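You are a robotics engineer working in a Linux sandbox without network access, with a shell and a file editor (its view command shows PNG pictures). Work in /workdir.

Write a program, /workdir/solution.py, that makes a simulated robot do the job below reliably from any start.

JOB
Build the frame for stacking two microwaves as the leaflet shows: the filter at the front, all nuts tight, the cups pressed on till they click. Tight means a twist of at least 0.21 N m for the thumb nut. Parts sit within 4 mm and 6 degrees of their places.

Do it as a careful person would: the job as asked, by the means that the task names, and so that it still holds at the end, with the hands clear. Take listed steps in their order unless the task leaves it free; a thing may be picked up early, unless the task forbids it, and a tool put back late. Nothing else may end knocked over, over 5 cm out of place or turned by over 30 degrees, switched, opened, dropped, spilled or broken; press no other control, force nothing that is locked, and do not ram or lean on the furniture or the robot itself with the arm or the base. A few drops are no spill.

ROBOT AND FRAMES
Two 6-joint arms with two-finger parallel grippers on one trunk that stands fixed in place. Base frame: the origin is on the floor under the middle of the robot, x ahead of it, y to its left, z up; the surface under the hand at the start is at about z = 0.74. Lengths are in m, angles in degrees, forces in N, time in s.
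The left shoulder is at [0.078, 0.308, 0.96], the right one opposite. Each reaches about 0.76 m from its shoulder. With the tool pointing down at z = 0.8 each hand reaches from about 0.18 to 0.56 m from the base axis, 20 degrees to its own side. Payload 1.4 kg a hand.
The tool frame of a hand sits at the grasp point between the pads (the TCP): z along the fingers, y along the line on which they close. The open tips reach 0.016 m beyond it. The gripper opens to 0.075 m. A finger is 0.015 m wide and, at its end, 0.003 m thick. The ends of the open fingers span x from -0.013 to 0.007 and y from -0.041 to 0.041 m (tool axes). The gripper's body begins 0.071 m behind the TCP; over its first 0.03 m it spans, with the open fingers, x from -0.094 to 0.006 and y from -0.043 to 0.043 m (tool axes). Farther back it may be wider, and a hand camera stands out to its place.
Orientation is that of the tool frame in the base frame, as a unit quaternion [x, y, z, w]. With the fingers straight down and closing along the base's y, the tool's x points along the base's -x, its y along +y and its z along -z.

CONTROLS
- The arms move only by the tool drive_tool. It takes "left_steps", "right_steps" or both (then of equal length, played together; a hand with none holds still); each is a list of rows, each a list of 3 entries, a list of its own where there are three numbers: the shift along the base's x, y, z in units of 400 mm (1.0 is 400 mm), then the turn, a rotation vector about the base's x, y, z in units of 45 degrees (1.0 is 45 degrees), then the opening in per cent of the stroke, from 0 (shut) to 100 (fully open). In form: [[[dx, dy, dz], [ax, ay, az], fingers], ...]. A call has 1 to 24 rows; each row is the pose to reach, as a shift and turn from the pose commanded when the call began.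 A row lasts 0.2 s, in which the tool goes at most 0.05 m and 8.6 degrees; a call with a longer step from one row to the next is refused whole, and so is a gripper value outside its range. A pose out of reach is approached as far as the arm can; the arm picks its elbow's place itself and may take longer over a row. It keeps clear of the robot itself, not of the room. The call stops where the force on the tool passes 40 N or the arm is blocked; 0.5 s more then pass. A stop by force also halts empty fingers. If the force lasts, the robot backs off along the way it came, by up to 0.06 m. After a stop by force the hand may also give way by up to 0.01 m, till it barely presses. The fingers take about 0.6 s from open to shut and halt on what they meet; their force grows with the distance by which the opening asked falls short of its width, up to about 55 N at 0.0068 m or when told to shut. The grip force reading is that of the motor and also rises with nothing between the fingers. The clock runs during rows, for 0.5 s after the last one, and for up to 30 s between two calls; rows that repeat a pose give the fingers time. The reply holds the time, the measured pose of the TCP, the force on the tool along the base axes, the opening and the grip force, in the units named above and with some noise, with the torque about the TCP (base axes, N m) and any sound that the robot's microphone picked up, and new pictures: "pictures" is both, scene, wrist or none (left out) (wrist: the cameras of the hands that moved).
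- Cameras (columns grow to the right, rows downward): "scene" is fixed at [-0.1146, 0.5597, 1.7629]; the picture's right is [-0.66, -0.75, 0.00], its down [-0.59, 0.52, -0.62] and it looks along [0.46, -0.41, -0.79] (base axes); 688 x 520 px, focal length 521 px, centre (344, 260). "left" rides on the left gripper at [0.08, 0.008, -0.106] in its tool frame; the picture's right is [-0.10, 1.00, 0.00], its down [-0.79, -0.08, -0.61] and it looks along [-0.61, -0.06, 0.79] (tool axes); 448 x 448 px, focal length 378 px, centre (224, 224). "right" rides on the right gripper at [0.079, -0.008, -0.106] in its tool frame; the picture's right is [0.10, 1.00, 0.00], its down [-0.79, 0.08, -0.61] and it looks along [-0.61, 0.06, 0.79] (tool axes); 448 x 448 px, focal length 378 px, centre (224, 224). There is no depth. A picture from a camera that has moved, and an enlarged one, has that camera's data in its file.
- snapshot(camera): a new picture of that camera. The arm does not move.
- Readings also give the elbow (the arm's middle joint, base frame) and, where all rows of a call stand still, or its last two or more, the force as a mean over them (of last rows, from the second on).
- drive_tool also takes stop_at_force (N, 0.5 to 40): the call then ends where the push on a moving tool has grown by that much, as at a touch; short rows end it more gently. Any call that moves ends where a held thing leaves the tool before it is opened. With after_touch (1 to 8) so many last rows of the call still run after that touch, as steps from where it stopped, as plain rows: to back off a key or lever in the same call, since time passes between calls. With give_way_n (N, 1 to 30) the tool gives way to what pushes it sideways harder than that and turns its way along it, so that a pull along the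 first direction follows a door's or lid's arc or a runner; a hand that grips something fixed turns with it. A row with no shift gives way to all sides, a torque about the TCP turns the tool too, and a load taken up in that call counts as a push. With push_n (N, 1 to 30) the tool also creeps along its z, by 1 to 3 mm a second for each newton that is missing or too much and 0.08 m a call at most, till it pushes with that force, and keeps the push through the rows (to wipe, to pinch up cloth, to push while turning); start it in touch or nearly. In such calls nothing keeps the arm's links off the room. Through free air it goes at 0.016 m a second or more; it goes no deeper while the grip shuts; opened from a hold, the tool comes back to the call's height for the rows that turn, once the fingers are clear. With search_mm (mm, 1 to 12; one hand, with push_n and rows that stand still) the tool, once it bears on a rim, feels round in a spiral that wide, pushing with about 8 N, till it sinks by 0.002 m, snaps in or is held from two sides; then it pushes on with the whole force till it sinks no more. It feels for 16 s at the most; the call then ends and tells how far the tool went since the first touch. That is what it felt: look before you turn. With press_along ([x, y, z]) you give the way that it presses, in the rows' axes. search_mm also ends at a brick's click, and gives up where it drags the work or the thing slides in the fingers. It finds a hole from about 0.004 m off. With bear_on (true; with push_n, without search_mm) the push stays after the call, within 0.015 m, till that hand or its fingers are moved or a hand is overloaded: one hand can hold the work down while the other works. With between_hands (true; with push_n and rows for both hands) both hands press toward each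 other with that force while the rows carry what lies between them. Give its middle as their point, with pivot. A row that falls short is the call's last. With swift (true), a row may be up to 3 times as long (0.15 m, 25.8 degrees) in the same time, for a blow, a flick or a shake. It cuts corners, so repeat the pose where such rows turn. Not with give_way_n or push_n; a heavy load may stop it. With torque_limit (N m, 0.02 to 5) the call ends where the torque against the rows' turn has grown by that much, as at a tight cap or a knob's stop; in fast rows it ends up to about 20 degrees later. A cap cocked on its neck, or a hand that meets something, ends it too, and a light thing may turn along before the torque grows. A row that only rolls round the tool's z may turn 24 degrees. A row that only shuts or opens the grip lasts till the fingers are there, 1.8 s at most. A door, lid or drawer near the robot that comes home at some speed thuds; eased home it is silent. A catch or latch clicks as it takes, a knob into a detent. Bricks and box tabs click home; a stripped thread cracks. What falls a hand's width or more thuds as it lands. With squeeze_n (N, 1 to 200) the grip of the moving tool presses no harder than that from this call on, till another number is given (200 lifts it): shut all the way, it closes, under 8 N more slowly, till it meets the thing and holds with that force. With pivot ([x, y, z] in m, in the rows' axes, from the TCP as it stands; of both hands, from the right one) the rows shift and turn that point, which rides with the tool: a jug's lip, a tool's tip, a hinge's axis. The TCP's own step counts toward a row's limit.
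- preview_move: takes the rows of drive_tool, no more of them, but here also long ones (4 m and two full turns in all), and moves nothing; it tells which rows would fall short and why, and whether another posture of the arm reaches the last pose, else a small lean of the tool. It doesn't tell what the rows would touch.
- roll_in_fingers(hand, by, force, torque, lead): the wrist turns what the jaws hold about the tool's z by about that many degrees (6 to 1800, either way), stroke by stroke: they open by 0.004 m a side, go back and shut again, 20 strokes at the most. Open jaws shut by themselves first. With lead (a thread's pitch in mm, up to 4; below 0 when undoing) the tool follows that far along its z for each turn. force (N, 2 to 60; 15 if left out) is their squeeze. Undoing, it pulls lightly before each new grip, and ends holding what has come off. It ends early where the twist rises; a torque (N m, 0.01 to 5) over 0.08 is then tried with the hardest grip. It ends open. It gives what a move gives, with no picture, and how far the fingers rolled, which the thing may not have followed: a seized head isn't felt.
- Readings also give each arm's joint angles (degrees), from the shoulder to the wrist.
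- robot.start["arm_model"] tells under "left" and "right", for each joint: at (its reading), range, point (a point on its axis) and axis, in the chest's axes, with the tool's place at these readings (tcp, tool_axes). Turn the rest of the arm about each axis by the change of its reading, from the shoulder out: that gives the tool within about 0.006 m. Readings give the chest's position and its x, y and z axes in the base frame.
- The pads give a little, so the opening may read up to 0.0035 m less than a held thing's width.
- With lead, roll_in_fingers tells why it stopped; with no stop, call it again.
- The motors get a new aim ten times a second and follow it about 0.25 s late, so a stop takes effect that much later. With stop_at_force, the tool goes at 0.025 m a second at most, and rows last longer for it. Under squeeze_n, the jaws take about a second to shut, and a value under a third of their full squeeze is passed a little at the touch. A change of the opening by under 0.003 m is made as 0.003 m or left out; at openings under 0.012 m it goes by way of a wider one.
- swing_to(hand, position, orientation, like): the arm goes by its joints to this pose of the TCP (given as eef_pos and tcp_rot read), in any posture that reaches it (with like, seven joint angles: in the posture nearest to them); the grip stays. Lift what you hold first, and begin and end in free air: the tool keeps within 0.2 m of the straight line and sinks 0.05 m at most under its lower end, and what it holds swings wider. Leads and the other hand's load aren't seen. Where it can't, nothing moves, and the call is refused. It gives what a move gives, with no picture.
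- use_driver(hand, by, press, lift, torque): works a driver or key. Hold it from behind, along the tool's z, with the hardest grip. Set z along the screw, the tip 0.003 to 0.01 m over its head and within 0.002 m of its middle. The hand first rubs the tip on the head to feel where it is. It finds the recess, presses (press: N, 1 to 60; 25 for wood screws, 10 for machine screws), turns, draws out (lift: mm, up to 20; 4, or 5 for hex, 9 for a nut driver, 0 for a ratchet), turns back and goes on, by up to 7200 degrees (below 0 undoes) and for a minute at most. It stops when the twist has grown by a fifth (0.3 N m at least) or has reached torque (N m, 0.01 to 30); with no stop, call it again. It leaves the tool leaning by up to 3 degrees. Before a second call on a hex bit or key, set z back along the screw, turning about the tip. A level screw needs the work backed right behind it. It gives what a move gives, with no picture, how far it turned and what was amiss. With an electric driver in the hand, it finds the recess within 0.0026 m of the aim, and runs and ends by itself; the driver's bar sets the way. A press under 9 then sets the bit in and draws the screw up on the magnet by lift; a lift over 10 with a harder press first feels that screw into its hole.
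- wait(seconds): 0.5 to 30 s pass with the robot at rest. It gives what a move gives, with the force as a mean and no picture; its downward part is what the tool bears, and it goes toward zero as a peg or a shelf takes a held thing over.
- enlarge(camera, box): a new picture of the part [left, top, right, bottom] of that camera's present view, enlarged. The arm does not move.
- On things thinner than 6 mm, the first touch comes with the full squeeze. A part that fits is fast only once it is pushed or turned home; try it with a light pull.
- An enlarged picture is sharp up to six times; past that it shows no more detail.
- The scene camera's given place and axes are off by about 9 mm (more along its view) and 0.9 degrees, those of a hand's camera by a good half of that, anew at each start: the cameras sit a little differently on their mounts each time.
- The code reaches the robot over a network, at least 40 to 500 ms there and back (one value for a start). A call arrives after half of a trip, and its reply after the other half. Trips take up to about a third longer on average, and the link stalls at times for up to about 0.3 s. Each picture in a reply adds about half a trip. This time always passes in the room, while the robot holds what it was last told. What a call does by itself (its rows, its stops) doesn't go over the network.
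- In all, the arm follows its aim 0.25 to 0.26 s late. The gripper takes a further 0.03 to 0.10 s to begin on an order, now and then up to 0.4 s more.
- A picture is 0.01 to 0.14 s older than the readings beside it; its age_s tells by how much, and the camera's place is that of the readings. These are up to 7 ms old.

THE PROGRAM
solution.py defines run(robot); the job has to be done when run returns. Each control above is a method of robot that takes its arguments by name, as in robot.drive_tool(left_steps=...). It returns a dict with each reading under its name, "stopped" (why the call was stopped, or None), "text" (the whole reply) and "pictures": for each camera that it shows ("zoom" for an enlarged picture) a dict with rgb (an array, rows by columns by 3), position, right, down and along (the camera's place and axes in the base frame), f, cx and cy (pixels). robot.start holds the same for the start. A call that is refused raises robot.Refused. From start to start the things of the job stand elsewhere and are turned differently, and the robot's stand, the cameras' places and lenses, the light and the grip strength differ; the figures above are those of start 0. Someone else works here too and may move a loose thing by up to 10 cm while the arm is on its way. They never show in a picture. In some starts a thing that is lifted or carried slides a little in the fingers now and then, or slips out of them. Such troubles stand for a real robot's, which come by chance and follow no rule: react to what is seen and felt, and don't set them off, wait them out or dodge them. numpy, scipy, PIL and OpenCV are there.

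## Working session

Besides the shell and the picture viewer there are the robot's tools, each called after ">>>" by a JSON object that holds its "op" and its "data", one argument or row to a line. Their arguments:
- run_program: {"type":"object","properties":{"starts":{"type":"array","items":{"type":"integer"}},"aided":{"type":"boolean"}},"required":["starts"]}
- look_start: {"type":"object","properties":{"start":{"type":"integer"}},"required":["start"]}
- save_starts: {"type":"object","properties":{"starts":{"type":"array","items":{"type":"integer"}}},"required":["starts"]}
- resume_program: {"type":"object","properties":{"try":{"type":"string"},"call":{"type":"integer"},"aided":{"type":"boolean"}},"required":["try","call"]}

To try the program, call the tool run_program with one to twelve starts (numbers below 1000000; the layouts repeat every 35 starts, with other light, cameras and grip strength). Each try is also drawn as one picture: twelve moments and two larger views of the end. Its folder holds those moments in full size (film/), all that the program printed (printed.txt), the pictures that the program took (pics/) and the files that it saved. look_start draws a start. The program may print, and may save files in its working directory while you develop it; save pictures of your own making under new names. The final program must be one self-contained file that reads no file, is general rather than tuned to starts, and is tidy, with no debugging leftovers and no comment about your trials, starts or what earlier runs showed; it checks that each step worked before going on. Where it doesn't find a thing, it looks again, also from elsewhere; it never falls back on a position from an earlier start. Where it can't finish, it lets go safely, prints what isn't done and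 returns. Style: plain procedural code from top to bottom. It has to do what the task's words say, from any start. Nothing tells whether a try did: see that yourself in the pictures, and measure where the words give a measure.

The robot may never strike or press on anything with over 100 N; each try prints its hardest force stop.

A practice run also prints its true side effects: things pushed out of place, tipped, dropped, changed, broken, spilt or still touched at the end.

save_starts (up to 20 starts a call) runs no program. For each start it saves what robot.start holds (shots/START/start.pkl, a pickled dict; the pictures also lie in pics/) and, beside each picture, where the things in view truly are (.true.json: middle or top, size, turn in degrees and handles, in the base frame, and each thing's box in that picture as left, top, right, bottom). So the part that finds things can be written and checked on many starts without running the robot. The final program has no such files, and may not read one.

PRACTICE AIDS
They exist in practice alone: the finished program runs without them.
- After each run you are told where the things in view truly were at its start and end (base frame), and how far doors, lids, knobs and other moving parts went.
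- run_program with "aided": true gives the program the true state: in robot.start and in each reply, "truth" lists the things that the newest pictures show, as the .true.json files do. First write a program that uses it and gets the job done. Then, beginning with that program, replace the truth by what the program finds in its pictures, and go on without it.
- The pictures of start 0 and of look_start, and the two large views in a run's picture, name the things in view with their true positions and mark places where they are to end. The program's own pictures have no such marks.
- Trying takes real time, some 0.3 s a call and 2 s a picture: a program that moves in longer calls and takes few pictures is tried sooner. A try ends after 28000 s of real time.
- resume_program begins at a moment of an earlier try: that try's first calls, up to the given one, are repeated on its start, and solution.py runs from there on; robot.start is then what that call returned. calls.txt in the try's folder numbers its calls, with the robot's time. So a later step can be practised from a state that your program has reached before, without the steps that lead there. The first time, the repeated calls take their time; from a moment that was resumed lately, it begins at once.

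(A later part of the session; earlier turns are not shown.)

>>> {"op": "run_program", "data": {
  "starts": [41,42,51,53,43,44,45,46,47,48,49,50],
  "aided": true
}}

```text
start 41: the program crashed; ended at 0 s after 0 calls; force stops 0; side effects: none; picture: runs/049_start41/film.png
truly, at the start (base frame, m): stacking plate middle [0.412, 0.018, 0.781], turned -90.0 degrees; air filter middle [0.182, 0.015, 0.772], turned -88.0 degrees; short vent panel middle [0.309, 0.407, 0.772], turned 0.0 degrees; top rail middle [0.318, 0.332, 0.768], turned -90.0 degrees; rear stop middle [0.558, 0.532, 0.764], turned -140.0 degrees; corner pillar middle [0.443, 0.623, 0.765], turned 86.0 degrees; corner pillar middle [0.254, 0.466, 0.773], turned 6.0 degrees; long vent panel middle [0.625, 0.003, 0.772], turned -92.0 degrees; short vent panel middle [0.456, -0.383, 0.772], turned 7.0 degrees; top rail middle [0.455, -0.308, 0.768], turned -83.0 degrees; rear stop middle [0.412, -0.644, 0.764], turned 49.0 degrees; corner pillar middle [0.183, -0.346, 0.765], turned -152.0 degrees; corner pillar middle [0.578, -0.454, 0.765], turned -104.0 degrees; foot cup middle [0.403, 0.54, 0.757], turned -90.0 degrees; thumb nut middle [0.313, 0.537, 0.755], turned -90.0 degrees; foot cup middle [0.403, 0.47, 0.757], turned -90.0 degrees
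truly, at the end (base frame, m): stacking plate middle [0.412, 0.018, 0.781], turned -90.0 degrees; air filter middle [0.182, 0.015, 0.772], turned -88.0 degrees; short vent panel middle [0.309, 0.407, 0.772], turned 0.0 degrees; top rail middle [0.318, 0.332, 0.768], turned -90.0 degrees; rear stop middle [0.558, 0.532, 0.764], turned -140.0 degrees; corner pillar middle [0.443, 0.623, 0.765], turned 86.0 degrees; corner pillar middle [0.254, 0.466, 0.773], turned 6.0 degrees; long vent panel middle [0.625, 0.003, 0.772], turned -92.0 degrees; short vent panel middle [0.456, -0.383, 0.772], turned 7.0 degrees; top rail middle [0.455, -0.308, 0.768], turned -83.0 degrees; rear stop middle [0.412, -0.644, 0.764], turned 49.0 degrees; corner pillar middle [0.183, -0.346, 0.765], turned -152.0 degrees; corner pillar middle [0.578, -0.454, 0.765], turned -104.0 degrees; foot cup middle [0.403, 0.54, 0.757], turned -90.0 degrees; thumb nut middle [0.313, 0.537, 0.755], turned -90.0 degrees; foot cup middle [0.403, 0.47, 0.757], turned -90.0 degrees
Traceback (most recent call last):
  File "solution.py", line 2573, in run
    start_filter(robot.start)
    ~~~~~~~~~~~~^^^^^^^^^^^^^
  File "solution.py", line 2668, in start_filter
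    if start.get('t', 0) < 0.2: _start_filter(start)
                                ~~~~~~~~~~~~~^^^^^^^
  File "solution.py", line 569, in start_filter
    reset_filter(start)
    ~~~~~~~~~~~~^^^^^^^
  File "solution.py", line 559, in reset_filter
    anchor(hand, shift(0.35, 0.3 * SIDE[hand], 0.85) @ DOWN)
    ~~~~~~^^^^^^^^^^^^^^^^^^^^^^^^^^^^^^^^^^^^^^^^^^^^^^^^^^
  File "solution.py", line 543, in anchor
    assume(hand, None, tool, spread(2, 2, 4, 1e3, 1e3, 1e3))
    ~~~~~~^^^^^^^^^^^^^^^^^^^^^^^^^^^^^^^^^^^^^^^^^^^^^^^^^^
  File "solution.py", line 493, in assume
    fuse(name, frame, pose, np.linalg.inv(cov))
    ~~~~^^^^^^^^^^^^^^^^^^^^^^^^^^^^^^^^^^^^^^^
  File "solution.py", line 463, in fuse
    correct(gain @ (pull + information @ untwist(inverse(pose) @ measured)))
    ~~~~~~~^^^^^^^^^^^^^^^^^^^^^^^^^^^^^^^^^^^^^^^^^^^^^^^^^^^^^^^^^^^^^^^^^
  File "solution.py", line 453, in correct
    arm['terms'] = arm['terms'] + change[arm['columns']]
                   ~~~^^^^^^^^^
KeyError: 'terms'

start 42: the program crashed; ended at 0 s after 0 calls; force stops 0; side effects: none; picture: runs/049_start42/film.png
truly, at the start (base frame, m): stacking plate middle [0.394, 0.051, 0.781], turned -87.0 degrees; air filter middle [0.185, 0.109, 0.772], turned -89.0 degrees; short vent panel middle [0.372, 0.461, 0.772], turned 1.0 degrees; top rail middle [0.382, 0.386, 0.768], turned -89.0 degrees; rear stop middle [0.29, 0.684, 0.764], turned -68.0 degrees; corner pillar middle [0.157, 0.506, 0.765], turned 172.0 degrees; corner pillar middle [0.448, 0.686, 0.765], turned -119.0 degrees; long vent panel middle [0.64, 0.078, 0.772], turned -93.0 degrees; short vent panel middle [0.379, -0.342, 0.772], turned -1.0 degrees; top rail middle [0.388, -0.267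, 0.768], turned -91.0 degrees; rear stop middle [0.656, -0.177, 0.764], turned 142.0 degrees; corner pillar middle [0.329, -0.603, 0.765], turned 80.0 degrees; thumb nut middle [0.229, 0.603, 0.755], turned -152.0 degrees; foot cup middle [0.403, 0.59, 0.757], turned -90.0 degrees; thumb nut middle [0.313, 0.587, 0.755], turned -90.0 degrees; foot cup middle [0.403, 0.52, 0.757], turned -90.0 degrees
truly, at the end (base frame, m): stacking plate middle [0.394, 0.051, 0.781], turned -87.0 degrees; air filter middle [0.185, 0.109, 0.772], turned -89.0 degrees; short vent panel middle [0.372, 0.461, 0.772], turned 1.0 degrees; top rail middle [0.382, 0.386, 0.768], turned -89.0 degrees; rear stop middle [0.29, 0.684, 0.764], turned -68.0 degrees; corner pillar middle [0.157, 0.506, 0.765], turned 172.0 degrees; corner pillar middle [0.448, 0.686, 0.765], turned -119.0 degrees; long vent panel middle [0.64, 0.078, 0.772], turned -93.0 degrees; short vent panel middle [0.379, -0.342, 0.772], turned -1.0 degrees; top rail middle [0.388, -0.267, 0.768], turned -91.0 degrees; rear stop middle [0.656, -0.177, 0.764], turned 142.0 degrees; corner pillar middle [0.329, -0.603, 0.765], turned 80.0 degrees; thumb nut middle [0.229, 0.603, 0.755], turned -152.0 degrees; foot cup middle [0.403, 0.59, 0.757], turned -90.0 degrees; thumb nut middle [0.313, 0.587, 0.755], turned -90.0 degrees; foot cup middle [0.403, 0.52, 0.757], turned -90.0 degrees
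Traceback (most recent call last):
  File "solution.py", line 2573, in run
    start_filter(robot.start)
    ~~~~~~~~~~~~^^^^^^^^^^^^^
  File "solution.py", line 2668, in start_filter
    if start.get('t', 0) < 0.2: _start_filter(start)
                                ~~~~~~~~~~~~~^^^^^^^
  File "solution.py", line 569, in start_filter
    reset_filter(start)
    ~~~~~~~~~~~~^^^^^^^
  File "solution.py", line 559, in reset_filter
    anchor(hand, shift(0.35, 0.3 * SIDE[hand], 0.85) @ DOWN)
    ~~~~~~^^^^^^^^^^^^^^^^^^^^^^^^^^^^^^^^^^^^^^^^^^^^^^^^^^
  File "solution.py", line 543, in anchor
    assume(hand, None, tool, spread(2, 2, 4, 1e3, 1e3, 1e3))
    ~~~~~~^^^^^^^^^^^^^^^^^^^^^^^^^^^^^^^^^^^^^^^^^^^^^^^^^^
  File "solution.py", line 493, in assume
    fuse(name, frame, pose, np.linalg.inv(cov))
    ~~~~^^^^^^^^^^^^^^^^^^^^^^^^^^^^^^^^^^^^^^^
  File "solution.py", line 463, in fuse
    correct(gain @ (pull + information @ untwist(inverse(pose) @ measured)))
    ~~~~~~~^^^^^^^^^^^^^^^^^^^^^^^^^^^^^^^^^^^^^^^^^^^^^^^^^^^^^^^^^^^^^^^^^
  File "solution.py", line 453, in correct
    arm['terms'] = arm['terms'] + change[arm['columns']]
                   ~~~^^^^^^^^^
KeyError: 'terms'

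start 51: the program crashed; ended at 0 s after 0 calls; force stops 0; side effects: none; picture: runs/049_start51/film.png
truly, at the start (base frame, m): stacking plate middle [0.374, -0.004, 0.781], turned -91.0 degrees; short vent panel middle [0.499, 0.393, 0.772], turned 0.0 degrees; top rail middle [0.507, 0.318, 0.768], turned -90.0 degrees; corner pillar middle [0.223, 0.347, 0.765], turned -120.0 degrees; corner pillar middle [0.602, 0.469, 0.765], turned 166.0 degrees; long vent panel middle [0.613, -0.015, 0.772], turned -84.0 degrees; short vent panel middle [0.36, -0.402, 0.772], turned -3.0 degrees; top rail middle [0.373, -0.327, 0.768], turned -93.0 degrees; rear stop middle [0.389, -0.608, 0.764], turned -138.0 degrees; corner pillar middle [0.174, -0.529, 0.765], turned -63.0 degrees; corner pillar middle [0.484, -0.587, 0.769], turned -125.0 degrees; thumb nut middle [0.248, 0.537, 0.755], turned -90.0 degrees; foot cup middle [0.403, 0.54, 0.757], turned -90.0 degrees; thumb nut middle [0.313, 0.537, 0.755], turned -90.0 degrees; foot cup middle [0.403, 0.47, 0.757], turned -90.0 degrees; thumb nut middle [0.248, -0.537, 0.755], turned -90.0 degrees
truly, at the end (base frame, m): stacking plate middle [0.374, -0.004, 0.781], turned -91.0 degrees; short vent panel middle [0.499, 0.393, 0.772], turned 0.0 degrees; top rail middle [0.507, 0.318, 0.768], turned -90.0 degrees; corner pillar middle [0.223, 0.347, 0.765], turned -120.0 degrees; corner pillar middle [0.602, 0.469, 0.765], turned 166.0 degrees; long vent panel middle [0.613, -0.015, 0.772], turned -84.0 degrees; short vent panel middle [0.36, -0.402, 0.772], turned -3.0 degrees; top rail middle [0.373, -0.327, 0.768], turned -93.0 degrees; rear stop middle [0.389, -0.608, 0.764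], turned -138.0 degrees; corner pillar middle [0.174, -0.529, 0.765], turned -63.0 degrees; corner pillar middle [0.484, -0.587, 0.769], turned -125.0 degrees; thumb nut middle [0.248, 0.537, 0.755], turned -90.0 degrees; foot cup middle [0.403, 0.54, 0.757], turned -90.0 degrees; thumb nut middle [0.313, 0.537, 0.755], turned -90.0 degrees; foot cup middle [0.403, 0.47, 0.757], turned -90.0 degrees; thumb nut middle [0.248, -0.537, 0.755], turned -90.0 degrees
Traceback (most recent call last):
  File "solution.py", line 2573, in run
    start_filter(robot.start)
    ~~~~~~~~~~~~^^^^^^^^^^^^^
  File "solution.py", line 2668, in start_filter
    if start.get('t', 0) < 0.2: _start_filter(start)
                                ~~~~~~~~~~~~~^^^^^^^
  File "solution.py", line 569, in start_filter
    reset_filter(start)
    ~~~~~~~~~~~~^^^^^^^
  File "solution.py", line 559, in reset_filter
    anchor(hand, shift(0.35, 0.3 * SIDE[hand], 0.85) @ DOWN)
    ~~~~~~^^^^^^^^^^^^^^^^^^^^^^^^^^^^^^^^^^^^^^^^^^^^^^^^^^
  File "solution.py", line 543, in anchor
    assume(hand, None, tool, spread(2, 2, 4, 1e3, 1e3, 1e3))
    ~~~~~~^^^^^^^^^^^^^^^^^^^^^^^^^^^^^^^^^^^^^^^^^^^^^^^^^^
  File "solution.py", line 493, in assume
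    fuse(name, frame, pose, np.linalg.inv(cov))
    ~~~~^^^^^^^^^^^^^^^^^^^^^^^^^^^^^^^^^^^^^^^
  File "solution.py", line 463, in fuse
    correct(gain @ (pull + information @ untwist(inverse(pose) @ measured)))
    ~~~~~~~^^^^^^^^^^^^^^^^^^^^^^^^^^^^^^^^^^^^^^^^^^^^^^^^^^^^^^^^^^^^^^^^^
  File "solution.py", line 453, in correct
    arm['terms'] = arm['terms'] + change[arm['columns']]
                   ~~~^^^^^^^^^
KeyError: 'terms'

start 53: the program crashed; ended at 0 s after 0 calls; force stops 0; side effects: none; picture: runs/049_start53/film.png
truly, at the start (base frame, m): stacking plate middle [0.399, -0.037, 0.781], turned -89.0 degrees; air filter middle [0.177, -0.009, 0.772], turned -90.0 degrees; short vent panel middle [0.393, 0.357, 0.772], turned -1.0 degrees; top rail middle [0.4, 0.282, 0.768], turned -91.0 degrees; rear stop middle [0.22, 0.363, 0.764], turned -1.0 degrees; corner pillar middle [0.588, 0.443, 0.765], turned 81.0 degrees; corner pillar middle [0.585, 0.572, 0.765], turned 33.0 degrees; long vent panel middle [0.624, -0.007, 0.772], turned -92.0 degrees; short vent panel middle [0.396, -0.436, 0.772], turned 5.0 degrees; top rail middle [0.398, -0.361, 0.768], turned -85.0 degrees; rear stop middle [0.186, -0.668, 0.764], turned -155.0 degrees; corner pillar middle [0.396, -0.704, 0.765], turned -101.0 degrees; corner pillar middle [0.625, -0.516, 0.765], turned 164.0 degrees; thumb nut middle [0.15, 0.486, 0.755], turned 61.0 degrees; foot cup middle [0.328, 0.508, 0.757], turned -85.0 degrees; thumb nut middle [0.238, 0.497, 0.755], turned -85.0 degrees
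truly, at the end (base frame, m): stacking plate middle [0.399, -0.037, 0.781], turned -89.0 degrees; air filter middle [0.177, -0.009, 0.772], turned -90.0 degrees; short vent panel middle [0.393, 0.357, 0.772], turned -1.0 degrees; top rail middle [0.4, 0.282, 0.768], turned -91.0 degrees; rear stop middle [0.22, 0.363, 0.764], turned -1.0 degrees; corner pillar middle [0.588, 0.443, 0.765], turned 81.0 degrees; corner pillar middle [0.585, 0.572, 0.765], turned 33.0 degrees; long vent panel middle [0.624, -0.007, 0.772], turned -92.0 degrees; short vent panel middle [0.396, -0.436, 0.772], turned 5.0 degrees; top rail middle [0.398, -0.361, 0.768], turned -85.0 degrees; rear stop middle [0.186, -0.668, 0.764], turned -155.0 degrees; corner pillar middle [0.396, -0.704, 0.765], turned -101.0 degrees; corner pillar middle [0.625, -0.516, 0.765], turned 164.0 degrees; thumb nut middle [0.15, 0.486, 0.755], turned 61.0 degrees; foot cup middle [0.328, 0.508, 0.757], turned -85.0 degrees; thumb nut middle [0.238, 0.497, 0.755], turned -85.0 degrees
Traceback (most recent call last):
  File "solution.py", line 2573, in run
    start_filter(robot.start)
    ~~~~~~~~~~~~^^^^^^^^^^^^^
  File "solution.py", line 2668, in start_filter
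    if start.get('t', 0) < 0.2: _start_filter(start)
                                ~~~~~~~~~~~~~^^^^^^^
  File "solution.py", line 569, in start_filter
    reset_filter(start)
    ~~~~~~~~~~~~^^^^^^^
  File "solution.py", line 559, in reset_filter
    anchor(hand, shift(0.35, 0.3 * SIDE[hand], 0.85) @ DOWN)
    ~~~~~~^^^^^^^^^^^^^^^^^^^^^^^^^^^^^^^^^^^^^^^^^^^^^^^^^^
  File "solution.py", line 543, in anchor
    assume(hand, None, tool, spread(2, 2, 4, 1e3, 1e3, 1e3))
    ~~~~~~^^^^^^^^^^^^^^^^^^^^^^^^^^^^^^^^^^^^^^^^^^^^^^^^^^
  File "solution.py", line 493, in assume
    fuse(name, frame, pose, np.linalg.inv(cov))
    ~~~~^^^^^^^^^^^^^^^^^^^^^^^^^^^^^^^^^^^^^^^
  File "solution.py", line 463, in fuse
    correct(gain @ (pull + information @ untwist(inverse(pose) @ measured)))
    ~~~~~~~^^^^^^^^^^^^^^^^^^^^^^^^^^^^^^^^^^^^^^^^^^^^^^^^^^^^^^^^^^^^^^^^^
  File "solution.py", line 453, in correct
    arm['terms'] = arm['terms'] + change[arm['columns']]
                   ~~~^^^^^^^^^
KeyError: 'terms'

start 43: the program crashed; ended at 0 s after 0 calls; force stops 0; side effects: none; picture: runs/049_start43/film.png
truly, at the start (base frame, m): stacking plate middle [0.477, 0.05, 0.781], turned -89.0 degrees; air filter middle [0.272, -0.027, 0.772], turned -87.0 degrees; short vent panel middle [0.525, 0.439, 0.772], turned 0.0 degrees; top rail middle [0.534, 0.364, 0.768], turned -90.0 degrees; rear stop middle [0.709, 0.533, 0.764], turned -145.0 degrees; corner pillar middle [0.315, 0.603, 0.773], turned 104.0 degrees; corner pillar middle [0.324, 0.459, 0.765], turned -28.0 degrees; long vent panel middle [0.713, 0.064, 0.772], turned -89.0 degrees; short vent panel middle [0.609, -0.339, 0.772], turned -1.0 degrees; top rail middle [0.618, -0.264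, 0.768], turned -91.0 degrees; rear stop middle [0.521, -0.534, 0.764], turned 1.0 degrees; corner pillar middle [0.685, -0.465, 0.765], turned 71.0 degrees; corner pillar middle [0.353, -0.548, 0.765], turned -164.0 degrees; thumb nut middle [0.364, 0.67, 0.755], turned -6.0 degrees; foot cup middle [0.506, 0.621, 0.757], turned -102.0 degrees; thumb nut middle [0.43, 0.64, 0.756], turned -134.0 degrees
truly, at the end (base frame, m): stacking plate middle [0.477, 0.05, 0.781], turned -89.0 degrees; air filter middle [0.272, -0.027, 0.772], turned -87.0 degrees; short vent panel middle [0.525, 0.439, 0.772], turned 0.0 degrees; top rail middle [0.534, 0.364, 0.768], turned -90.0 degrees; rear stop middle [0.709, 0.533, 0.764], turned -145.0 degrees; corner pillar middle [0.315, 0.603, 0.773], turned 104.0 degrees; corner pillar middle [0.324, 0.459, 0.765], turned -28.0 degrees; long vent panel middle [0.713, 0.064, 0.772], turned -89.0 degrees; short vent panel middle [0.609, -0.339, 0.772], turned -1.0 degrees; top rail middle [0.618, -0.264, 0.768], turned -91.0 degrees; rear stop middle [0.521, -0.534, 0.764], turned 1.0 degrees; corner pillar middle [0.685, -0.465, 0.765], turned 71.0 degrees; corner pillar middle [0.353, -0.548, 0.765], turned -164.0 degrees; thumb nut middle [0.364, 0.67, 0.755], turned -6.0 degrees; foot cup middle [0.506, 0.621, 0.757], turned -102.0 degrees; thumb nut middle [0.43, 0.64, 0.756], turned -134.0 degrees
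Traceback (most recent call last):
  File "solution.py", line 2573, in run
    start_filter(robot.start)
    ~~~~~~~~~~~~^^^^^^^^^^^^^
  File "solution.py", line 2668, in start_filter
    if start.get('t', 0) < 0.2: _start_filter(start)
                                ~~~~~~~~~~~~~^^^^^^^
  File "solution.py", line 569, in start_filter
    reset_filter(start)
    ~~~~~~~~~~~~^^^^^^^
  File "solution.py", line 559, in reset_filter
    anchor(hand, shift(0.35, 0.3 * SIDE[hand], 0.85) @ DOWN)
    ~~~~~~^^^^^^^^^^^^^^^^^^^^^^^^^^^^^^^^^^^^^^^^^^^^^^^^^^
  File "solution.py", line 543, in anchor
    assume(hand, None, tool, spread(2, 2, 4, 1e3, 1e3, 1e3))
    ~~~~~~^^^^^^^^^^^^^^^^^^^^^^^^^^^^^^^^^^^^^^^^^^^^^^^^^^
  File "solution.py", line 493, in assume
    fuse(name, frame, pose, np.linalg.inv(cov))
    ~~~~^^^^^^^^^^^^^^^^^^^^^^^^^^^^^^^^^^^^^^^
  File "solution.py", line 463, in fuse
    correct(gain @ (pull + information @ untwist(inverse(pose) @ measured)))
    ~~~~~~~^^^^^^^^^^^^^^^^^^^^^^^^^^^^^^^^^^^^^^^^^^^^^^^^^^^^^^^^^^^^^^^^^
  File "solution.py", line 453, in correct
    arm['terms'] = arm['terms'] + change[arm['columns']]
                   ~~~^^^^^^^^^
KeyError: 'terms'

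start 44: the program crashed; ended at 0 s after 0 calls; force stops 0; side effects: none; picture: runs/049_start44/film.png
truly, at the start (base frame, m): stacking plate middle [0.45, 0.002, 0.781], turned -93.0 degrees; air filter middle [0.228, -0.063, 0.772], turned -82.0 degrees; short vent panel middle [0.448, 0.393, 0.772], turned 0.0 degrees; top rail middle [0.456, 0.318, 0.768], turned -90.0 degrees; rear stop middle [0.457, 0.606, 0.764], turned 74.0 degrees; corner pillar middle [0.23, 0.399, 0.765], turned 134.0 degrees; corner pillar middle [0.267, 0.47, 0.765], turned 5.0 degrees; long vent panel middle [0.668, -0.047, 0.772], turned -84.0 degrees; short vent panel middle [0.387, -0.403, 0.772], turned -3.0 degrees; top rail middle [0.399, -0.329, 0.768], turned -93.0 degrees; rear stop middle [0.306, -0.65, 0.764], turned -40.0 degrees; corner pillar middle [0.219, -0.651, 0.765], turned 154.0 degrees; corner pillar middle [0.702, -0.513, 0.765], turned 128.0 degrees; thumb nut middle [0.348, 0.517, 0.755], turned -90.0 degrees; foot cup middle [0.51, 0.512, 0.757], turned -42.0 degrees; thumb nut middle [0.413, 0.517, 0.755], turned -90.0 degrees
truly, at the end (base frame, m): stacking plate middle [0.45, 0.002, 0.781], turned -93.0 degrees; air filter middle [0.228, -0.063, 0.772], turned -82.0 degrees; short vent panel middle [0.448, 0.393, 0.772], turned 0.0 degrees; top rail middle [0.456, 0.318, 0.768], turned -90.0 degrees; rear stop middle [0.457, 0.606, 0.764], turned 74.0 degrees; corner pillar middle [0.23, 0.399, 0.765], turned 134.0 degrees; corner pillar middle [0.267, 0.47, 0.765], turned 5.0 degrees; long vent panel middle [0.668, -0.047, 0.772], turned -84.0 degrees; short vent panel middle [0.387, -0.403, 0.772], turned -3.0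 degrees; top rail middle [0.399, -0.329, 0.768], turned -93.0 degrees; rear stop middle [0.306, -0.65, 0.764], turned -40.0 degrees; corner pillar middle [0.219, -0.651, 0.765], turned 154.0 degrees; corner pillar middle [0.702, -0.513, 0.765], turned 128.0 degrees; thumb nut middle [0.348, 0.517, 0.755], turned -90.0 degrees; foot cup middle [0.51, 0.512, 0.757], turned -42.0 degrees; thumb nut middle [0.413, 0.517, 0.755], turned -90.0 degrees
Traceback (most recent call last):
  File "solution.py", line 2573, in run
    start_filter(robot.start)
    ~~~~~~~~~~~~^^^^^^^^^^^^^
  File "solution.py", line 2668, in start_filter
    if start.get('t', 0) < 0.2: _start_filter(start)
                                ~~~~~~~~~~~~~^^^^^^^
  File "solution.py", line 569, in start_filter
    reset_filter(start)
    ~~~~~~~~~~~~^^^^^^^
  File "solution.py", line 559, in reset_filter
    anchor(hand, shift(0.35, 0.3 * SIDE[hand], 0.85) @ DOWN)
    ~~~~~~^^^^^^^^^^^^^^^^^^^^^^^^^^^^^^^^^^^^^^^^^^^^^^^^^^
  File "solution.py", line 543, in anchor
    assume(hand, None, tool, spread(2, 2, 4, 1e3, 1e3, 1e3))
    ~~~~~~^^^^^^^^^^^^^^^^^^^^^^^^^^^^^^^^^^^^^^^^^^^^^^^^^^
  File "solution.py", line 493, in assume
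    fuse(name, frame, pose, np.linalg.inv(cov))
    ~~~~^^^^^^^^^^^^^^^^^^^^^^^^^^^^^^^^^^^^^^^
  File "solution.py", line 463, in fuse
    correct(gain @ (pull + information @ untwist(inverse(pose) @ measured)))
    ~~~~~~~^^^^^^^^^^^^^^^^^^^^^^^^^^^^^^^^^^^^^^^^^^^^^^^^^^^^^^^^^^^^^^^^^
  File "solution.py", line 453, in correct
    arm['terms'] = arm['terms'] + change[arm['columns']]
                   ~~~^^^^^^^^^
KeyError: 'terms'

start 45: the program crashed; ended at 0 s after 0 calls; force stops 0; side effects: none; picture: runs/049_start45/film.png
truly, at the start (base frame, m): stacking plate middle [0.45, 0.002, 0.781], turned -88.0 degrees; air filter middle [0.212, -0.039, 0.772], turned -89.0 degrees; short vent panel middle [0.35, 0.402, 0.772], turned -2.0 degrees; top rail middle [0.356, 0.326, 0.768], turned -92.0 degrees; rear stop middle [0.513, 0.551, 0.772], turned 173.0 degrees; corner pillar middle [0.355, 0.637, 0.765], turned -99.0 degrees; corner pillar middle [0.283, 0.635, 0.765], turned 124.0 degrees; long vent panel middle [0.674, 0.0, 0.772], turned -89.0 degrees; short vent panel middle [0.43, -0.388, 0.772], turned 0.0 degrees; top rail middle [0.439, -0.313, 0.768], turned -90.0 degrees; rear stop middle [0.603, -0.572, 0.772], turned -170.0 degrees; corner pillar middle [0.336, -0.67, 0.765], turned 170.0 degrees; corner pillar middle [0.226, -0.394, 0.765], turned 11.0 degrees; thumb nut middle [0.298, 0.537, 0.755], turned -90.0 degrees; foot cup middle [0.453, 0.54, 0.757], turned -90.0 degrees; thumb nut middle [0.363, 0.537, 0.755], turned -90.0 degrees
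truly, at the end (base frame, m): stacking plate middle [0.45, 0.002, 0.781], turned -88.0 degrees; air filter middle [0.212, -0.039, 0.772], turned -89.0 degrees; short vent panel middle [0.35, 0.402, 0.772], turned -2.0 degrees; top rail middle [0.356, 0.326, 0.768], turned -92.0 degrees; rear stop middle [0.513, 0.551, 0.772], turned 173.0 degrees; corner pillar middle [0.355, 0.637, 0.765], turned -99.0 degrees; corner pillar middle [0.283, 0.635, 0.765], turned 124.0 degrees; long vent panel middle [0.674, 0.0, 0.772], turned -89.0 degrees; short vent panel middle [0.43, -0.388, 0.772], turned 0.0 degrees; top rail middle [0.439, -0.313, 0.768], turned -90.0 degrees; rear stop middle [0.603, -0.572, 0.772], turned -170.0 degrees; corner pillar middle [0.336, -0.67, 0.765], turned 170.0 degrees; corner pillar middle [0.226, -0.394, 0.765], turned 11.0 degrees; thumb nut middle [0.298, 0.537, 0.755], turned -90.0 degrees; foot cup middle [0.453, 0.54, 0.757], turned -90.0 degrees; thumb nut middle [0.363, 0.537, 0.755], turned -90.0 degrees
Traceback (most recent call last):
  File "solution.py", line 2573, in run
    start_filter(robot.start)
    ~~~~~~~~~~~~^^^^^^^^^^^^^
  File "solution.py", line 2668, in start_filter
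    if start.get('t', 0) < 0.2: _start_filter(start)
                                ~~~~~~~~~~~~~^^^^^^^
  File "solution.py", line 569, in start_filter
    reset_filter(start)
    ~~~~~~~~~~~~^^^^^^^
  File "solution.py", line 559, in reset_filter
    anchor(hand, shift(0.35, 0.3 * SIDE[hand], 0.85) @ DOWN)
    ~~~~~~^^^^^^^^^^^^^^^^^^^^^^^^^^^^^^^^^^^^^^^^^^^^^^^^^^
  File "solution.py", line 543, in anchor
    assume(hand, None, tool, spread(2, 2, 4, 1e3, 1e3, 1e3))
    ~~~~~~^^^^^^^^^^^^^^^^^^^^^^^^^^^^^^^^^^^^^^^^^^^^^^^^^^
  File "solution.py", line 493, in assume
    fuse(name, frame, pose, np.linalg.inv(cov))
    ~~~~^^^^^^^^^^^^^^^^^^^^^^^^^^^^^^^^^^^^^^^
  File "solution.py", line 463, in fuse
    correct(gain @ (pull + information @ untwist(inverse(pose) @ measured)))
    ~~~~~~~^^^^^^^^^^^^^^^^^^^^^^^^^^^^^^^^^^^^^^^^^^^^^^^^^^^^^^^^^^^^^^^^^
  File "solution.py", line 453, in correct
    arm['terms'] = arm['terms'] + change[arm['columns']]
                   ~~~^^^^^^^^^
KeyError: 'terms'

start 46: the program crashed; ended at 0 s after 0 calls; force stops 0; side effects: none; picture: runs/049_start46/film.png
truly, at the start (base frame, m): stacking plate middle [0.435, -0.005, 0.781], turned -91.0 degrees; air filter middle [0.23, 0.014, 0.772], turned -92.0 degrees; short vent panel middle [0.413, 0.405, 0.772], turned -2.0 degrees; top rail middle [0.418, 0.329, 0.768], turned -92.0 degrees; rear stop middle [0.652, 0.274, 0.764], turned 4.0 degrees; corner pillar middle [0.288, 0.525, 0.769], turned -107.0 degrees; corner pillar middle [0.429, 0.634, 0.765], turned 27.0 degrees; long vent panel middle [0.636, -0.024, 0.772], turned -90.0 degrees; short vent panel middle [0.422, -0.41, 0.772], turned 1.0 degrees; top rail middle [0.429, -0.335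, 0.768], turned -89.0 degrees; rear stop middle [0.669, -0.517, 0.764], turned 16.0 degrees; corner pillar middle [0.491, -0.586, 0.769], turned 117.0 degrees; corner pillar middle [0.621, -0.419, 0.765], turned -85.0 degrees; thumb nut middle [0.357, 0.532, 0.755], turned 138.0 degrees; foot cup middle [0.494, 0.54, 0.757], turned -92.0 degrees; thumb nut middle [0.404, 0.54, 0.755], turned -92.0 degrees
truly, at the end (base frame, m): stacking plate middle [0.435, -0.005, 0.781], turned -91.0 degrees; air filter middle [0.23, 0.014, 0.772], turned -92.0 degrees; short vent panel middle [0.413, 0.405, 0.772], turned -2.0 degrees; top rail middle [0.418, 0.329, 0.768], turned -92.0 degrees; rear stop middle [0.652, 0.274, 0.764], turned 4.0 degrees; corner pillar middle [0.288, 0.525, 0.769], turned -107.0 degrees; corner pillar middle [0.429, 0.634, 0.765], turned 27.0 degrees; long vent panel middle [0.636, -0.024, 0.772], turned -90.0 degrees; short vent panel middle [0.422, -0.41, 0.772], turned 1.0 degrees; top rail middle [0.429, -0.335, 0.768], turned -89.0 degrees; rear stop middle [0.669, -0.517, 0.764], turned 16.0 degrees; corner pillar middle [0.491, -0.586, 0.769], turned 117.0 degrees; corner pillar middle [0.621, -0.419, 0.765], turned -85.0 degrees; thumb nut middle [0.357, 0.532, 0.755], turned 138.0 degrees; foot cup middle [0.494, 0.54, 0.757], turned -92.0 degrees; thumb nut middle [0.404, 0.54, 0.755], turned -92.0 degrees
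Traceback (most recent call last):
  File "solution.py", line 2573, in run
    start_filter(robot.start)
    ~~~~~~~~~~~~^^^^^^^^^^^^^
  File "solution.py", line 2668, in start_filter
    if start.get('t', 0) < 0.2: _start_filter(start)
                                ~~~~~~~~~~~~~^^^^^^^
  File "solution.py", line 569, in start_filter
    reset_filter(start)
    ~~~~~~~~~~~~^^^^^^^
  File "solution.py", line 559, in reset_filter
    anchor(hand, shift(0.35, 0.3 * SIDE[hand], 0.85) @ DOWN)
    ~~~~~~^^^^^^^^^^^^^^^^^^^^^^^^^^^^^^^^^^^^^^^^^^^^^^^^^^
  File "solution.py", line 543, in anchor
    assume(hand, None, tool, spread(2, 2, 4, 1e3, 1e3, 1e3))
    ~~~~~~^^^^^^^^^^^^^^^^^^^^^^^^^^^^^^^^^^^^^^^^^^^^^^^^^^
  File "solution.py", line 493, in assume
    fuse(name, frame, pose, np.linalg.inv(cov))
    ~~~~^^^^^^^^^^^^^^^^^^^^^^^^^^^^^^^^^^^^^^^
  File "solution.py", line 463, in fuse
    correct(gain @ (pull + information @ untwist(inverse(pose) @ measured)))
    ~~~~~~~^^^^^^^^^^^^^^^^^^^^^^^^^^^^^^^^^^^^^^^^^^^^^^^^^^^^^^^^^^^^^^^^^
  File "solution.py", line 453, in correct
    arm['terms'] = arm['terms'] + change[arm['columns']]
                   ~~~^^^^^^^^^
KeyError: 'terms'

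start 47: the program crashed; ended at 0 s after 0 calls; force stops 0; side effects: none; picture: runs/049_start47/film.png
truly, at the start (base frame, m): stacking plate middle [0.49, 0.092, 0.781], turned -88.0 degrees; air filter middle [0.267, 0.011, 0.772], turned -92.0 degrees; short vent panel middle [0.469, 0.492, 0.772], turned 1.0 degrees; top rail middle [0.478, 0.417, 0.768], turned -89.0 degrees; rear stop middle [0.546, 0.557, 0.772], turned -27.0 degrees; corner pillar middle [0.326, 0.775, 0.765], turned 120.0 degrees; corner pillar middle [0.511, 0.732, 0.765], turned 46.0 degrees; long vent panel middle [0.717, 0.067, 0.772], turned -92.0 degrees; short vent panel middle [0.504, -0.295, 0.772], turned -1.0 degrees; top rail middle [0.514, -0.22, 0.768], turned -91.0 degrees; rear stop middle [0.441, -0.526, 0.764], turned -141.0 degrees; corner pillar middle [0.503, -0.545, 0.765], turned 13.0 degrees; corner pillar middle [0.72, -0.464, 0.765], turned 8.0 degrees; thumb nut middle [0.275, 0.635, 0.755], turned -165.0 degrees; foot cup middle [0.454, 0.628, 0.757], turned -89.0 degrees; thumb nut middle [0.374, 0.64, 0.755], turned 36.0 degrees
truly, at the end (base frame, m): stacking plate middle [0.49, 0.092, 0.781], turned -88.0 degrees; air filter middle [0.267, 0.011, 0.772], turned -92.0 degrees; short vent panel middle [0.469, 0.492, 0.772], turned 1.0 degrees; top rail middle [0.478, 0.417, 0.768], turned -89.0 degrees; rear stop middle [0.546, 0.557, 0.772], turned -27.0 degrees; corner pillar middle [0.326, 0.775, 0.765], turned 120.0 degrees; corner pillar middle [0.511, 0.732, 0.765], turned 46.0 degrees; long vent panel middle [0.717, 0.067, 0.772], turned -92.0 degrees; short vent panel middle [0.504, -0.295, 0.772], turned -1.0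 degrees; top rail middle [0.514, -0.22, 0.768], turned -91.0 degrees; rear stop middle [0.441, -0.526, 0.764], turned -141.0 degrees; corner pillar middle [0.503, -0.545, 0.765], turned 13.0 degrees; corner pillar middle [0.72, -0.464, 0.765], turned 8.0 degrees; thumb nut middle [0.275, 0.635, 0.755], turned -165.0 degrees; foot cup middle [0.454, 0.628, 0.757], turned -89.0 degrees; thumb nut middle [0.374, 0.64, 0.755], turned 36.0 degrees
Traceback (most recent call last):
  File "solution.py", line 2573, in run
    start_filter(robot.start)
    ~~~~~~~~~~~~^^^^^^^^^^^^^
  File "solution.py", line 2668, in start_filter
    if start.get('t', 0) < 0.2: _start_filter(start)
                                ~~~~~~~~~~~~~^^^^^^^
  File "solution.py", line 569, in start_filter
    reset_filter(start)
    ~~~~~~~~~~~~^^^^^^^
  File "solution.py", line 559, in reset_filter
    anchor(hand, shift(0.35, 0.3 * SIDE[hand], 0.85) @ DOWN)
    ~~~~~~^^^^^^^^^^^^^^^^^^^^^^^^^^^^^^^^^^^^^^^^^^^^^^^^^^
  File "solution.py", line 543, in anchor
    assume(hand, None, tool, spread(2, 2, 4, 1e3, 1e3, 1e3))
    ~~~~~~^^^^^^^^^^^^^^^^^^^^^^^^^^^^^^^^^^^^^^^^^^^^^^^^^^
  File "solution.py", line 493, in assume
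    fuse(name, frame, pose, np.linalg.inv(cov))
    ~~~~^^^^^^^^^^^^^^^^^^^^^^^^^^^^^^^^^^^^^^^
  File "solution.py", line 463, in fuse
    correct(gain @ (pull + information @ untwist(inverse(pose) @ measured)))
    ~~~~~~~^^^^^^^^^^^^^^^^^^^^^^^^^^^^^^^^^^^^^^^^^^^^^^^^^^^^^^^^^^^^^^^^^
  File "solution.py", line 453, in correct
    arm['terms'] = arm['terms'] + change[arm['columns']]
                   ~~~^^^^^^^^^
KeyError: 'terms'

start 48: the program crashed; ended at 0 s after 0 calls; force stops 0; side effects: none; picture: runs/049_start48/film.png
truly, at the start (base frame, m): stacking plate middle [0.441, 0.005, 0.781], turned -88.0 degrees; air filter middle [0.23, 0.049, 0.772], turned -85.0 degrees; short vent panel middle [0.503, 0.396, 0.772], turned 1.0 degrees; top rail middle [0.513, 0.321, 0.768], turned -89.0 degrees; rear stop middle [0.578, 0.538, 0.764], turned 102.0 degrees; corner pillar middle [0.244, 0.365, 0.765], turned -117.0 degrees; corner pillar middle [0.489, 0.648, 0.765], turned -116.0 degrees; long vent panel middle [0.655, 0.022, 0.772], turned -89.0 degrees; short vent panel middle [0.392, -0.408, 0.772], turned 2.0 degrees; top rail middle [0.398, -0.333, 0.768], turned -88.0 degrees; rear stop middle [0.613, -0.474, 0.764], turned -5.0 degrees; corner pillar middle [0.326, -0.609, 0.765], turned -92.0 degrees; corner pillar middle [0.586, -0.605, 0.765], turned 153.0 degrees; thumb nut middle [0.235, 0.578, 0.747], turned 172.0 degrees; foot cup middle [0.434, 0.539, 0.757], turned 127.0 degrees; thumb nut middle [0.345, 0.535, 0.756], turned 43.0 degrees
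truly, at the end (base frame, m): stacking plate middle [0.441, 0.005, 0.781], turned -88.0 degrees; air filter middle [0.23, 0.049, 0.772], turned -85.0 degrees; short vent panel middle [0.503, 0.396, 0.772], turned 1.0 degrees; top rail middle [0.513, 0.321, 0.768], turned -89.0 degrees; rear stop middle [0.578, 0.538, 0.764], turned 102.0 degrees; corner pillar middle [0.244, 0.365, 0.765], turned -117.0 degrees; corner pillar middle [0.489, 0.648, 0.765], turned -116.0 degrees; long vent panel middle [0.655, 0.022, 0.772], turned -89.0 degrees; short vent panel middle [0.392, -0.408, 0.772], turned 2.0 degrees; top rail middle [0.398, -0.333, 0.768], turned -88.0 degrees; rear stop middle [0.613, -0.474, 0.764], turned -5.0 degrees; corner pillar middle [0.326, -0.609, 0.765], turned -92.0 degrees; corner pillar middle [0.586, -0.605, 0.765], turned 153.0 degrees; thumb nut middle [0.235, 0.578, 0.747], turned 172.0 degrees; foot cup middle [0.434, 0.539, 0.757], turned 127.0 degrees; thumb nut middle [0.345, 0.535, 0.756], turned 43.0 degrees
Traceback (most recent call last):
  File "solution.py", line 2573, in run
    start_filter(robot.start)
    ~~~~~~~~~~~~^^^^^^^^^^^^^
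  File "solution.py", line 2668, in start_filter
    if start.get('t', 0) < 0.2: _start_filter(start)
                                ~~~~~~~~~~~~~^^^^^^^
  File "solution.py", line 569, in start_filter
    reset_filter(start)
    ~~~~~~~~~~~~^^^^^^^
  File "solution.py", line 559, in reset_filter
    anchor(hand, shift(0.35, 0.3 * SIDE[hand], 0.85) @ DOWN)
    ~~~~~~^^^^^^^^^^^^^^^^^^^^^^^^^^^^^^^^^^^^^^^^^^^^^^^^^^
  File "solution.py", line 543, in anchor
    assume(hand, None, tool, spread(2, 2, 4, 1e3, 1e3, 1e3))
    ~~~~~~^^^^^^^^^^^^^^^^^^^^^^^^^^^^^^^^^^^^^^^^^^^^^^^^^^
  File "solution.py", line 493, in assume
    fuse(name, frame, pose, np.linalg.inv(cov))
    ~~~~^^^^^^^^^^^^^^^^^^^^^^^^^^^^^^^^^^^^^^^
  File "solution.py", line 463, in fuse
    correct(gain @ (pull + information @ untwist(inverse(pose) @ measured)))
    ~~~~~~~^^^^^^^^^^^^^^^^^^^^^^^^^^^^^^^^^^^^^^^^^^^^^^^^^^^^^^^^^^^^^^^^^
  File "solution.py", line 453, in correct
    arm['terms'] = arm['terms'] + change[arm['columns']]
                   ~~~^^^^^^^^^
KeyError: 'terms'

start 49: the program crashed; ended at 0 s after 0 calls; force stops 0; side effects: none; picture: runs/049_start49/film.png
truly, at the start (base frame, m): stacking plate middle [0.43, 0.112, 0.781], turned -92.0 degrees; air filter middle [0.205, 0.096, 0.772], turned -89.0 degrees; short vent panel middle [0.438, 0.5, 0.772], turned 0.0 degrees; top rail middle [0.446, 0.425, 0.768], turned -90.0 degrees; rear stop middle [0.686, 0.557, 0.764], turned -38.0 degrees; corner pillar middle [0.245, 0.566, 0.77], turned -141.0 degrees; corner pillar middle [0.4, 0.733, 0.765], turned -144.0 degrees; long vent panel middle [0.638, 0.145, 0.772], turned -94.0 degrees; short vent panel middle [0.395, -0.292, 0.772], turned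 -7.0 degrees; top rail middle [0.413, -0.219, 0.768], turned -97.0 degrees; rear stop middle [0.487, -0.577, 0.764], turned 104.0 degrees; corner pillar middle [0.487, -0.383, 0.773], turned -150.0 degrees; corner pillar middle [0.391, -0.563, 0.765], turned -97.0 degrees; thumb nut middle [0.302, 0.643, 0.755], turned -95.0 degrees; foot cup middle [0.457, 0.633, 0.757], turned -95.0 degrees; thumb nut middle [0.367, 0.637, 0.755], turned -95.0 degrees
truly, at the end (base frame, m): stacking plate middle [0.43, 0.112, 0.781], turned -92.0 degrees; air filter middle [0.205, 0.096, 0.772], turned -89.0 degrees; short vent panel middle [0.438, 0.5, 0.772], turned 0.0 degrees; top rail middle [0.446, 0.425, 0.768], turned -90.0 degrees; rear stop middle [0.686, 0.557, 0.764], turned -38.0 degrees; corner pillar middle [0.245, 0.566, 0.77], turned -141.0 degrees; corner pillar middle [0.4, 0.733, 0.765], turned -144.0 degrees; long vent panel middle [0.638, 0.145, 0.772], turned -94.0 degrees; short vent panel middle [0.395, -0.292, 0.772], turned -7.0 degrees; top rail middle [0.413, -0.219, 0.768], turned -97.0 degrees; rear stop middle [0.487, -0.577, 0.764], turned 104.0 degrees; corner pillar middle [0.487, -0.383, 0.773], turned -150.0 degrees; corner pillar middle [0.391, -0.563, 0.765], turned -97.0 degrees; thumb nut middle [0.302, 0.643, 0.755], turned -95.0 degrees; foot cup middle [0.457, 0.633, 0.757], turned -95.0 degrees; thumb nut middle [0.367, 0.637, 0.755], turned -95.0 degrees
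Traceback (most recent call last):
  File "solution.py", line 2573, in run
    start_filter(robot.start)
    ~~~~~~~~~~~~^^^^^^^^^^^^^
  File "solution.py", line 2668, in start_filter
    if start.get('t', 0) < 0.2: _start_filter(start)
                                ~~~~~~~~~~~~~^^^^^^^
  File "solution.py", line 569, in start_filter
    reset_filter(start)
    ~~~~~~~~~~~~^^^^^^^
  File "solution.py", line 559, in reset_filter
    anchor(hand, shift(0.35, 0.3 * SIDE[hand], 0.85) @ DOWN)
    ~~~~~~^^^^^^^^^^^^^^^^^^^^^^^^^^^^^^^^^^^^^^^^^^^^^^^^^^
  File "solution.py", line 543, in anchor
    assume(hand, None, tool, spread(2, 2, 4, 1e3, 1e3, 1e3))
    ~~~~~~^^^^^^^^^^^^^^^^^^^^^^^^^^^^^^^^^^^^^^^^^^^^^^^^^^
  File "solution.py", line 493, in assume
    fuse(name, frame, pose, np.linalg.inv(cov))
    ~~~~^^^^^^^^^^^^^^^^^^^^^^^^^^^^^^^^^^^^^^^
  File "solution.py", line 463, in fuse
    correct(gain @ (pull + information @ untwist(inverse(pose) @ measured)))
    ~~~~~~~^^^^^^^^^^^^^^^^^^^^^^^^^^^^^^^^^^^^^^^^^^^^^^^^^^^^^^^^^^^^^^^^^
  File "solution.py", line 453, in correct
    arm['terms'] = arm['terms'] + change[arm['columns']]
                   ~~~^^^^^^^^^
KeyError: 'terms'

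start 50: the program crashed; ended at 0 s after 0 calls; force stops 0; side effects: none; picture: runs/049_start50/film.png
truly, at the start (base frame, m): stacking plate middle [0.429, -0.091, 0.781], turned -92.0 degrees; air filter middle [0.208, -0.093, 0.772], turned -92.0 degrees; short vent panel middle [0.438, 0.3, 0.772], turned 0.0 degrees; top rail middle [0.447, 0.225, 0.768], turned -90.0 degrees; rear stop middle [0.581, 0.377, 0.772], turned 141.0 degrees; corner pillar middle [0.613, 0.463, 0.77], turned 42.0 degrees; corner pillar middle [0.211, 0.329, 0.765], turned 93.0 degrees; long vent panel middle [0.668, -0.094, 0.772], turned -97.0 degrees; short vent panel middle [0.412, -0.488, 0.772], turned -2.0 degrees; top rail middle [0.423, -0.413, 0.768], turned -92.0 degrees; rear stop middle [0.596, -0.556, 0.758], turned -3.0 degrees; corner pillar middle [0.455, -0.728, 0.765], turned -148.0 degrees; corner pillar middle [0.611, -0.483, 0.765], turned 171.0 degrees; thumb nut middle [0.304, 0.453, 0.751], turned 93.0 degrees; foot cup middle [0.512, 0.479, 0.757], turned -13.0 degrees; thumb nut middle [0.424, 0.457, 0.756], turned 1.0 degrees
truly, at the end (base frame, m): stacking plate middle [0.429, -0.091, 0.781], turned -92.0 degrees; air filter middle [0.208, -0.093, 0.772], turned -92.0 degrees; short vent panel middle [0.438, 0.3, 0.772], turned 0.0 degrees; top rail middle [0.447, 0.225, 0.768], turned -90.0 degrees; rear stop middle [0.581, 0.377, 0.772], turned 141.0 degrees; corner pillar middle [0.613, 0.463, 0.77], turned 42.0 degrees; corner pillar middle [0.211, 0.329, 0.765], turned 93.0 degrees; long vent panel middle [0.668, -0.094, 0.772], turned -97.0 degrees; short vent panel middle [0.412, -0.488, 0.772], turned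 -2.0 degrees; top rail middle [0.423, -0.413, 0.768], turned -92.0 degrees; rear stop middle [0.596, -0.556, 0.758], turned -3.0 degrees; corner pillar middle [0.455, -0.728, 0.765], turned -148.0 degrees; corner pillar middle [0.611, -0.483, 0.765], turned 171.0 degrees; thumb nut middle [0.304, 0.453, 0.751], turned 93.0 degrees; foot cup middle [0.512, 0.479, 0.757], turned -13.0 degrees; thumb nut middle [0.424, 0.457, 0.756], turned 1.0 degrees
Traceback (most recent call last):
  File "solution.py", line 2573, in run
    start_filter(robot.start)
    ~~~~~~~~~~~~^^^^^^^^^^^^^
  File "solution.py", line 2668, in start_filter
    if start.get('t', 0) < 0.2: _start_filter(start)
                                ~~~~~~~~~~~~~^^^^^^^
  File "solution.py", line 569, in start_filter
    reset_filter(start)
    ~~~~~~~~~~~~^^^^^^^
  File "solution.py", line 559, in reset_filter
    anchor(hand, shift(0.35, 0.3 * SIDE[hand], 0.85) @ DOWN)
    ~~~~~~^^^^^^^^^^^^^^^^^^^^^^^^^^^^^^^^^^^^^^^^^^^^^^^^^^
  File "solution.py", line 543, in anchor
    assume(hand, None, tool, spread(2, 2, 4, 1e3, 1e3, 1e3))
    ~~~~~~^^^^^^^^^^^^^^^^^^^^^^^^^^^^^^^^^^^^^^^^^^^^^^^^^^
  File "solution.py", line 493, in assume
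    fuse(name, frame, pose, np.linalg.inv(cov))
    ~~~~^^^^^^^^^^^^^^^^^^^^^^^^^^^^^^^^^^^^^^^
  File "solution.py", line 463, in fuse
    correct(gain @ (pull + information @ untwist(inverse(pose) @ measured)))
    ~~~~~~~^^^^^^^^^^^^^^^^^^^^^^^^^^^^^^^^^^^^^^^^^^^^^^^^^^^^^^^^^^^^^^^^^
  File "solution.py", line 453, in correct
    arm['terms'] = arm['terms'] + change[arm['columns']]
                   ~~~^^^^^^^^^
KeyError: 'terms'
```

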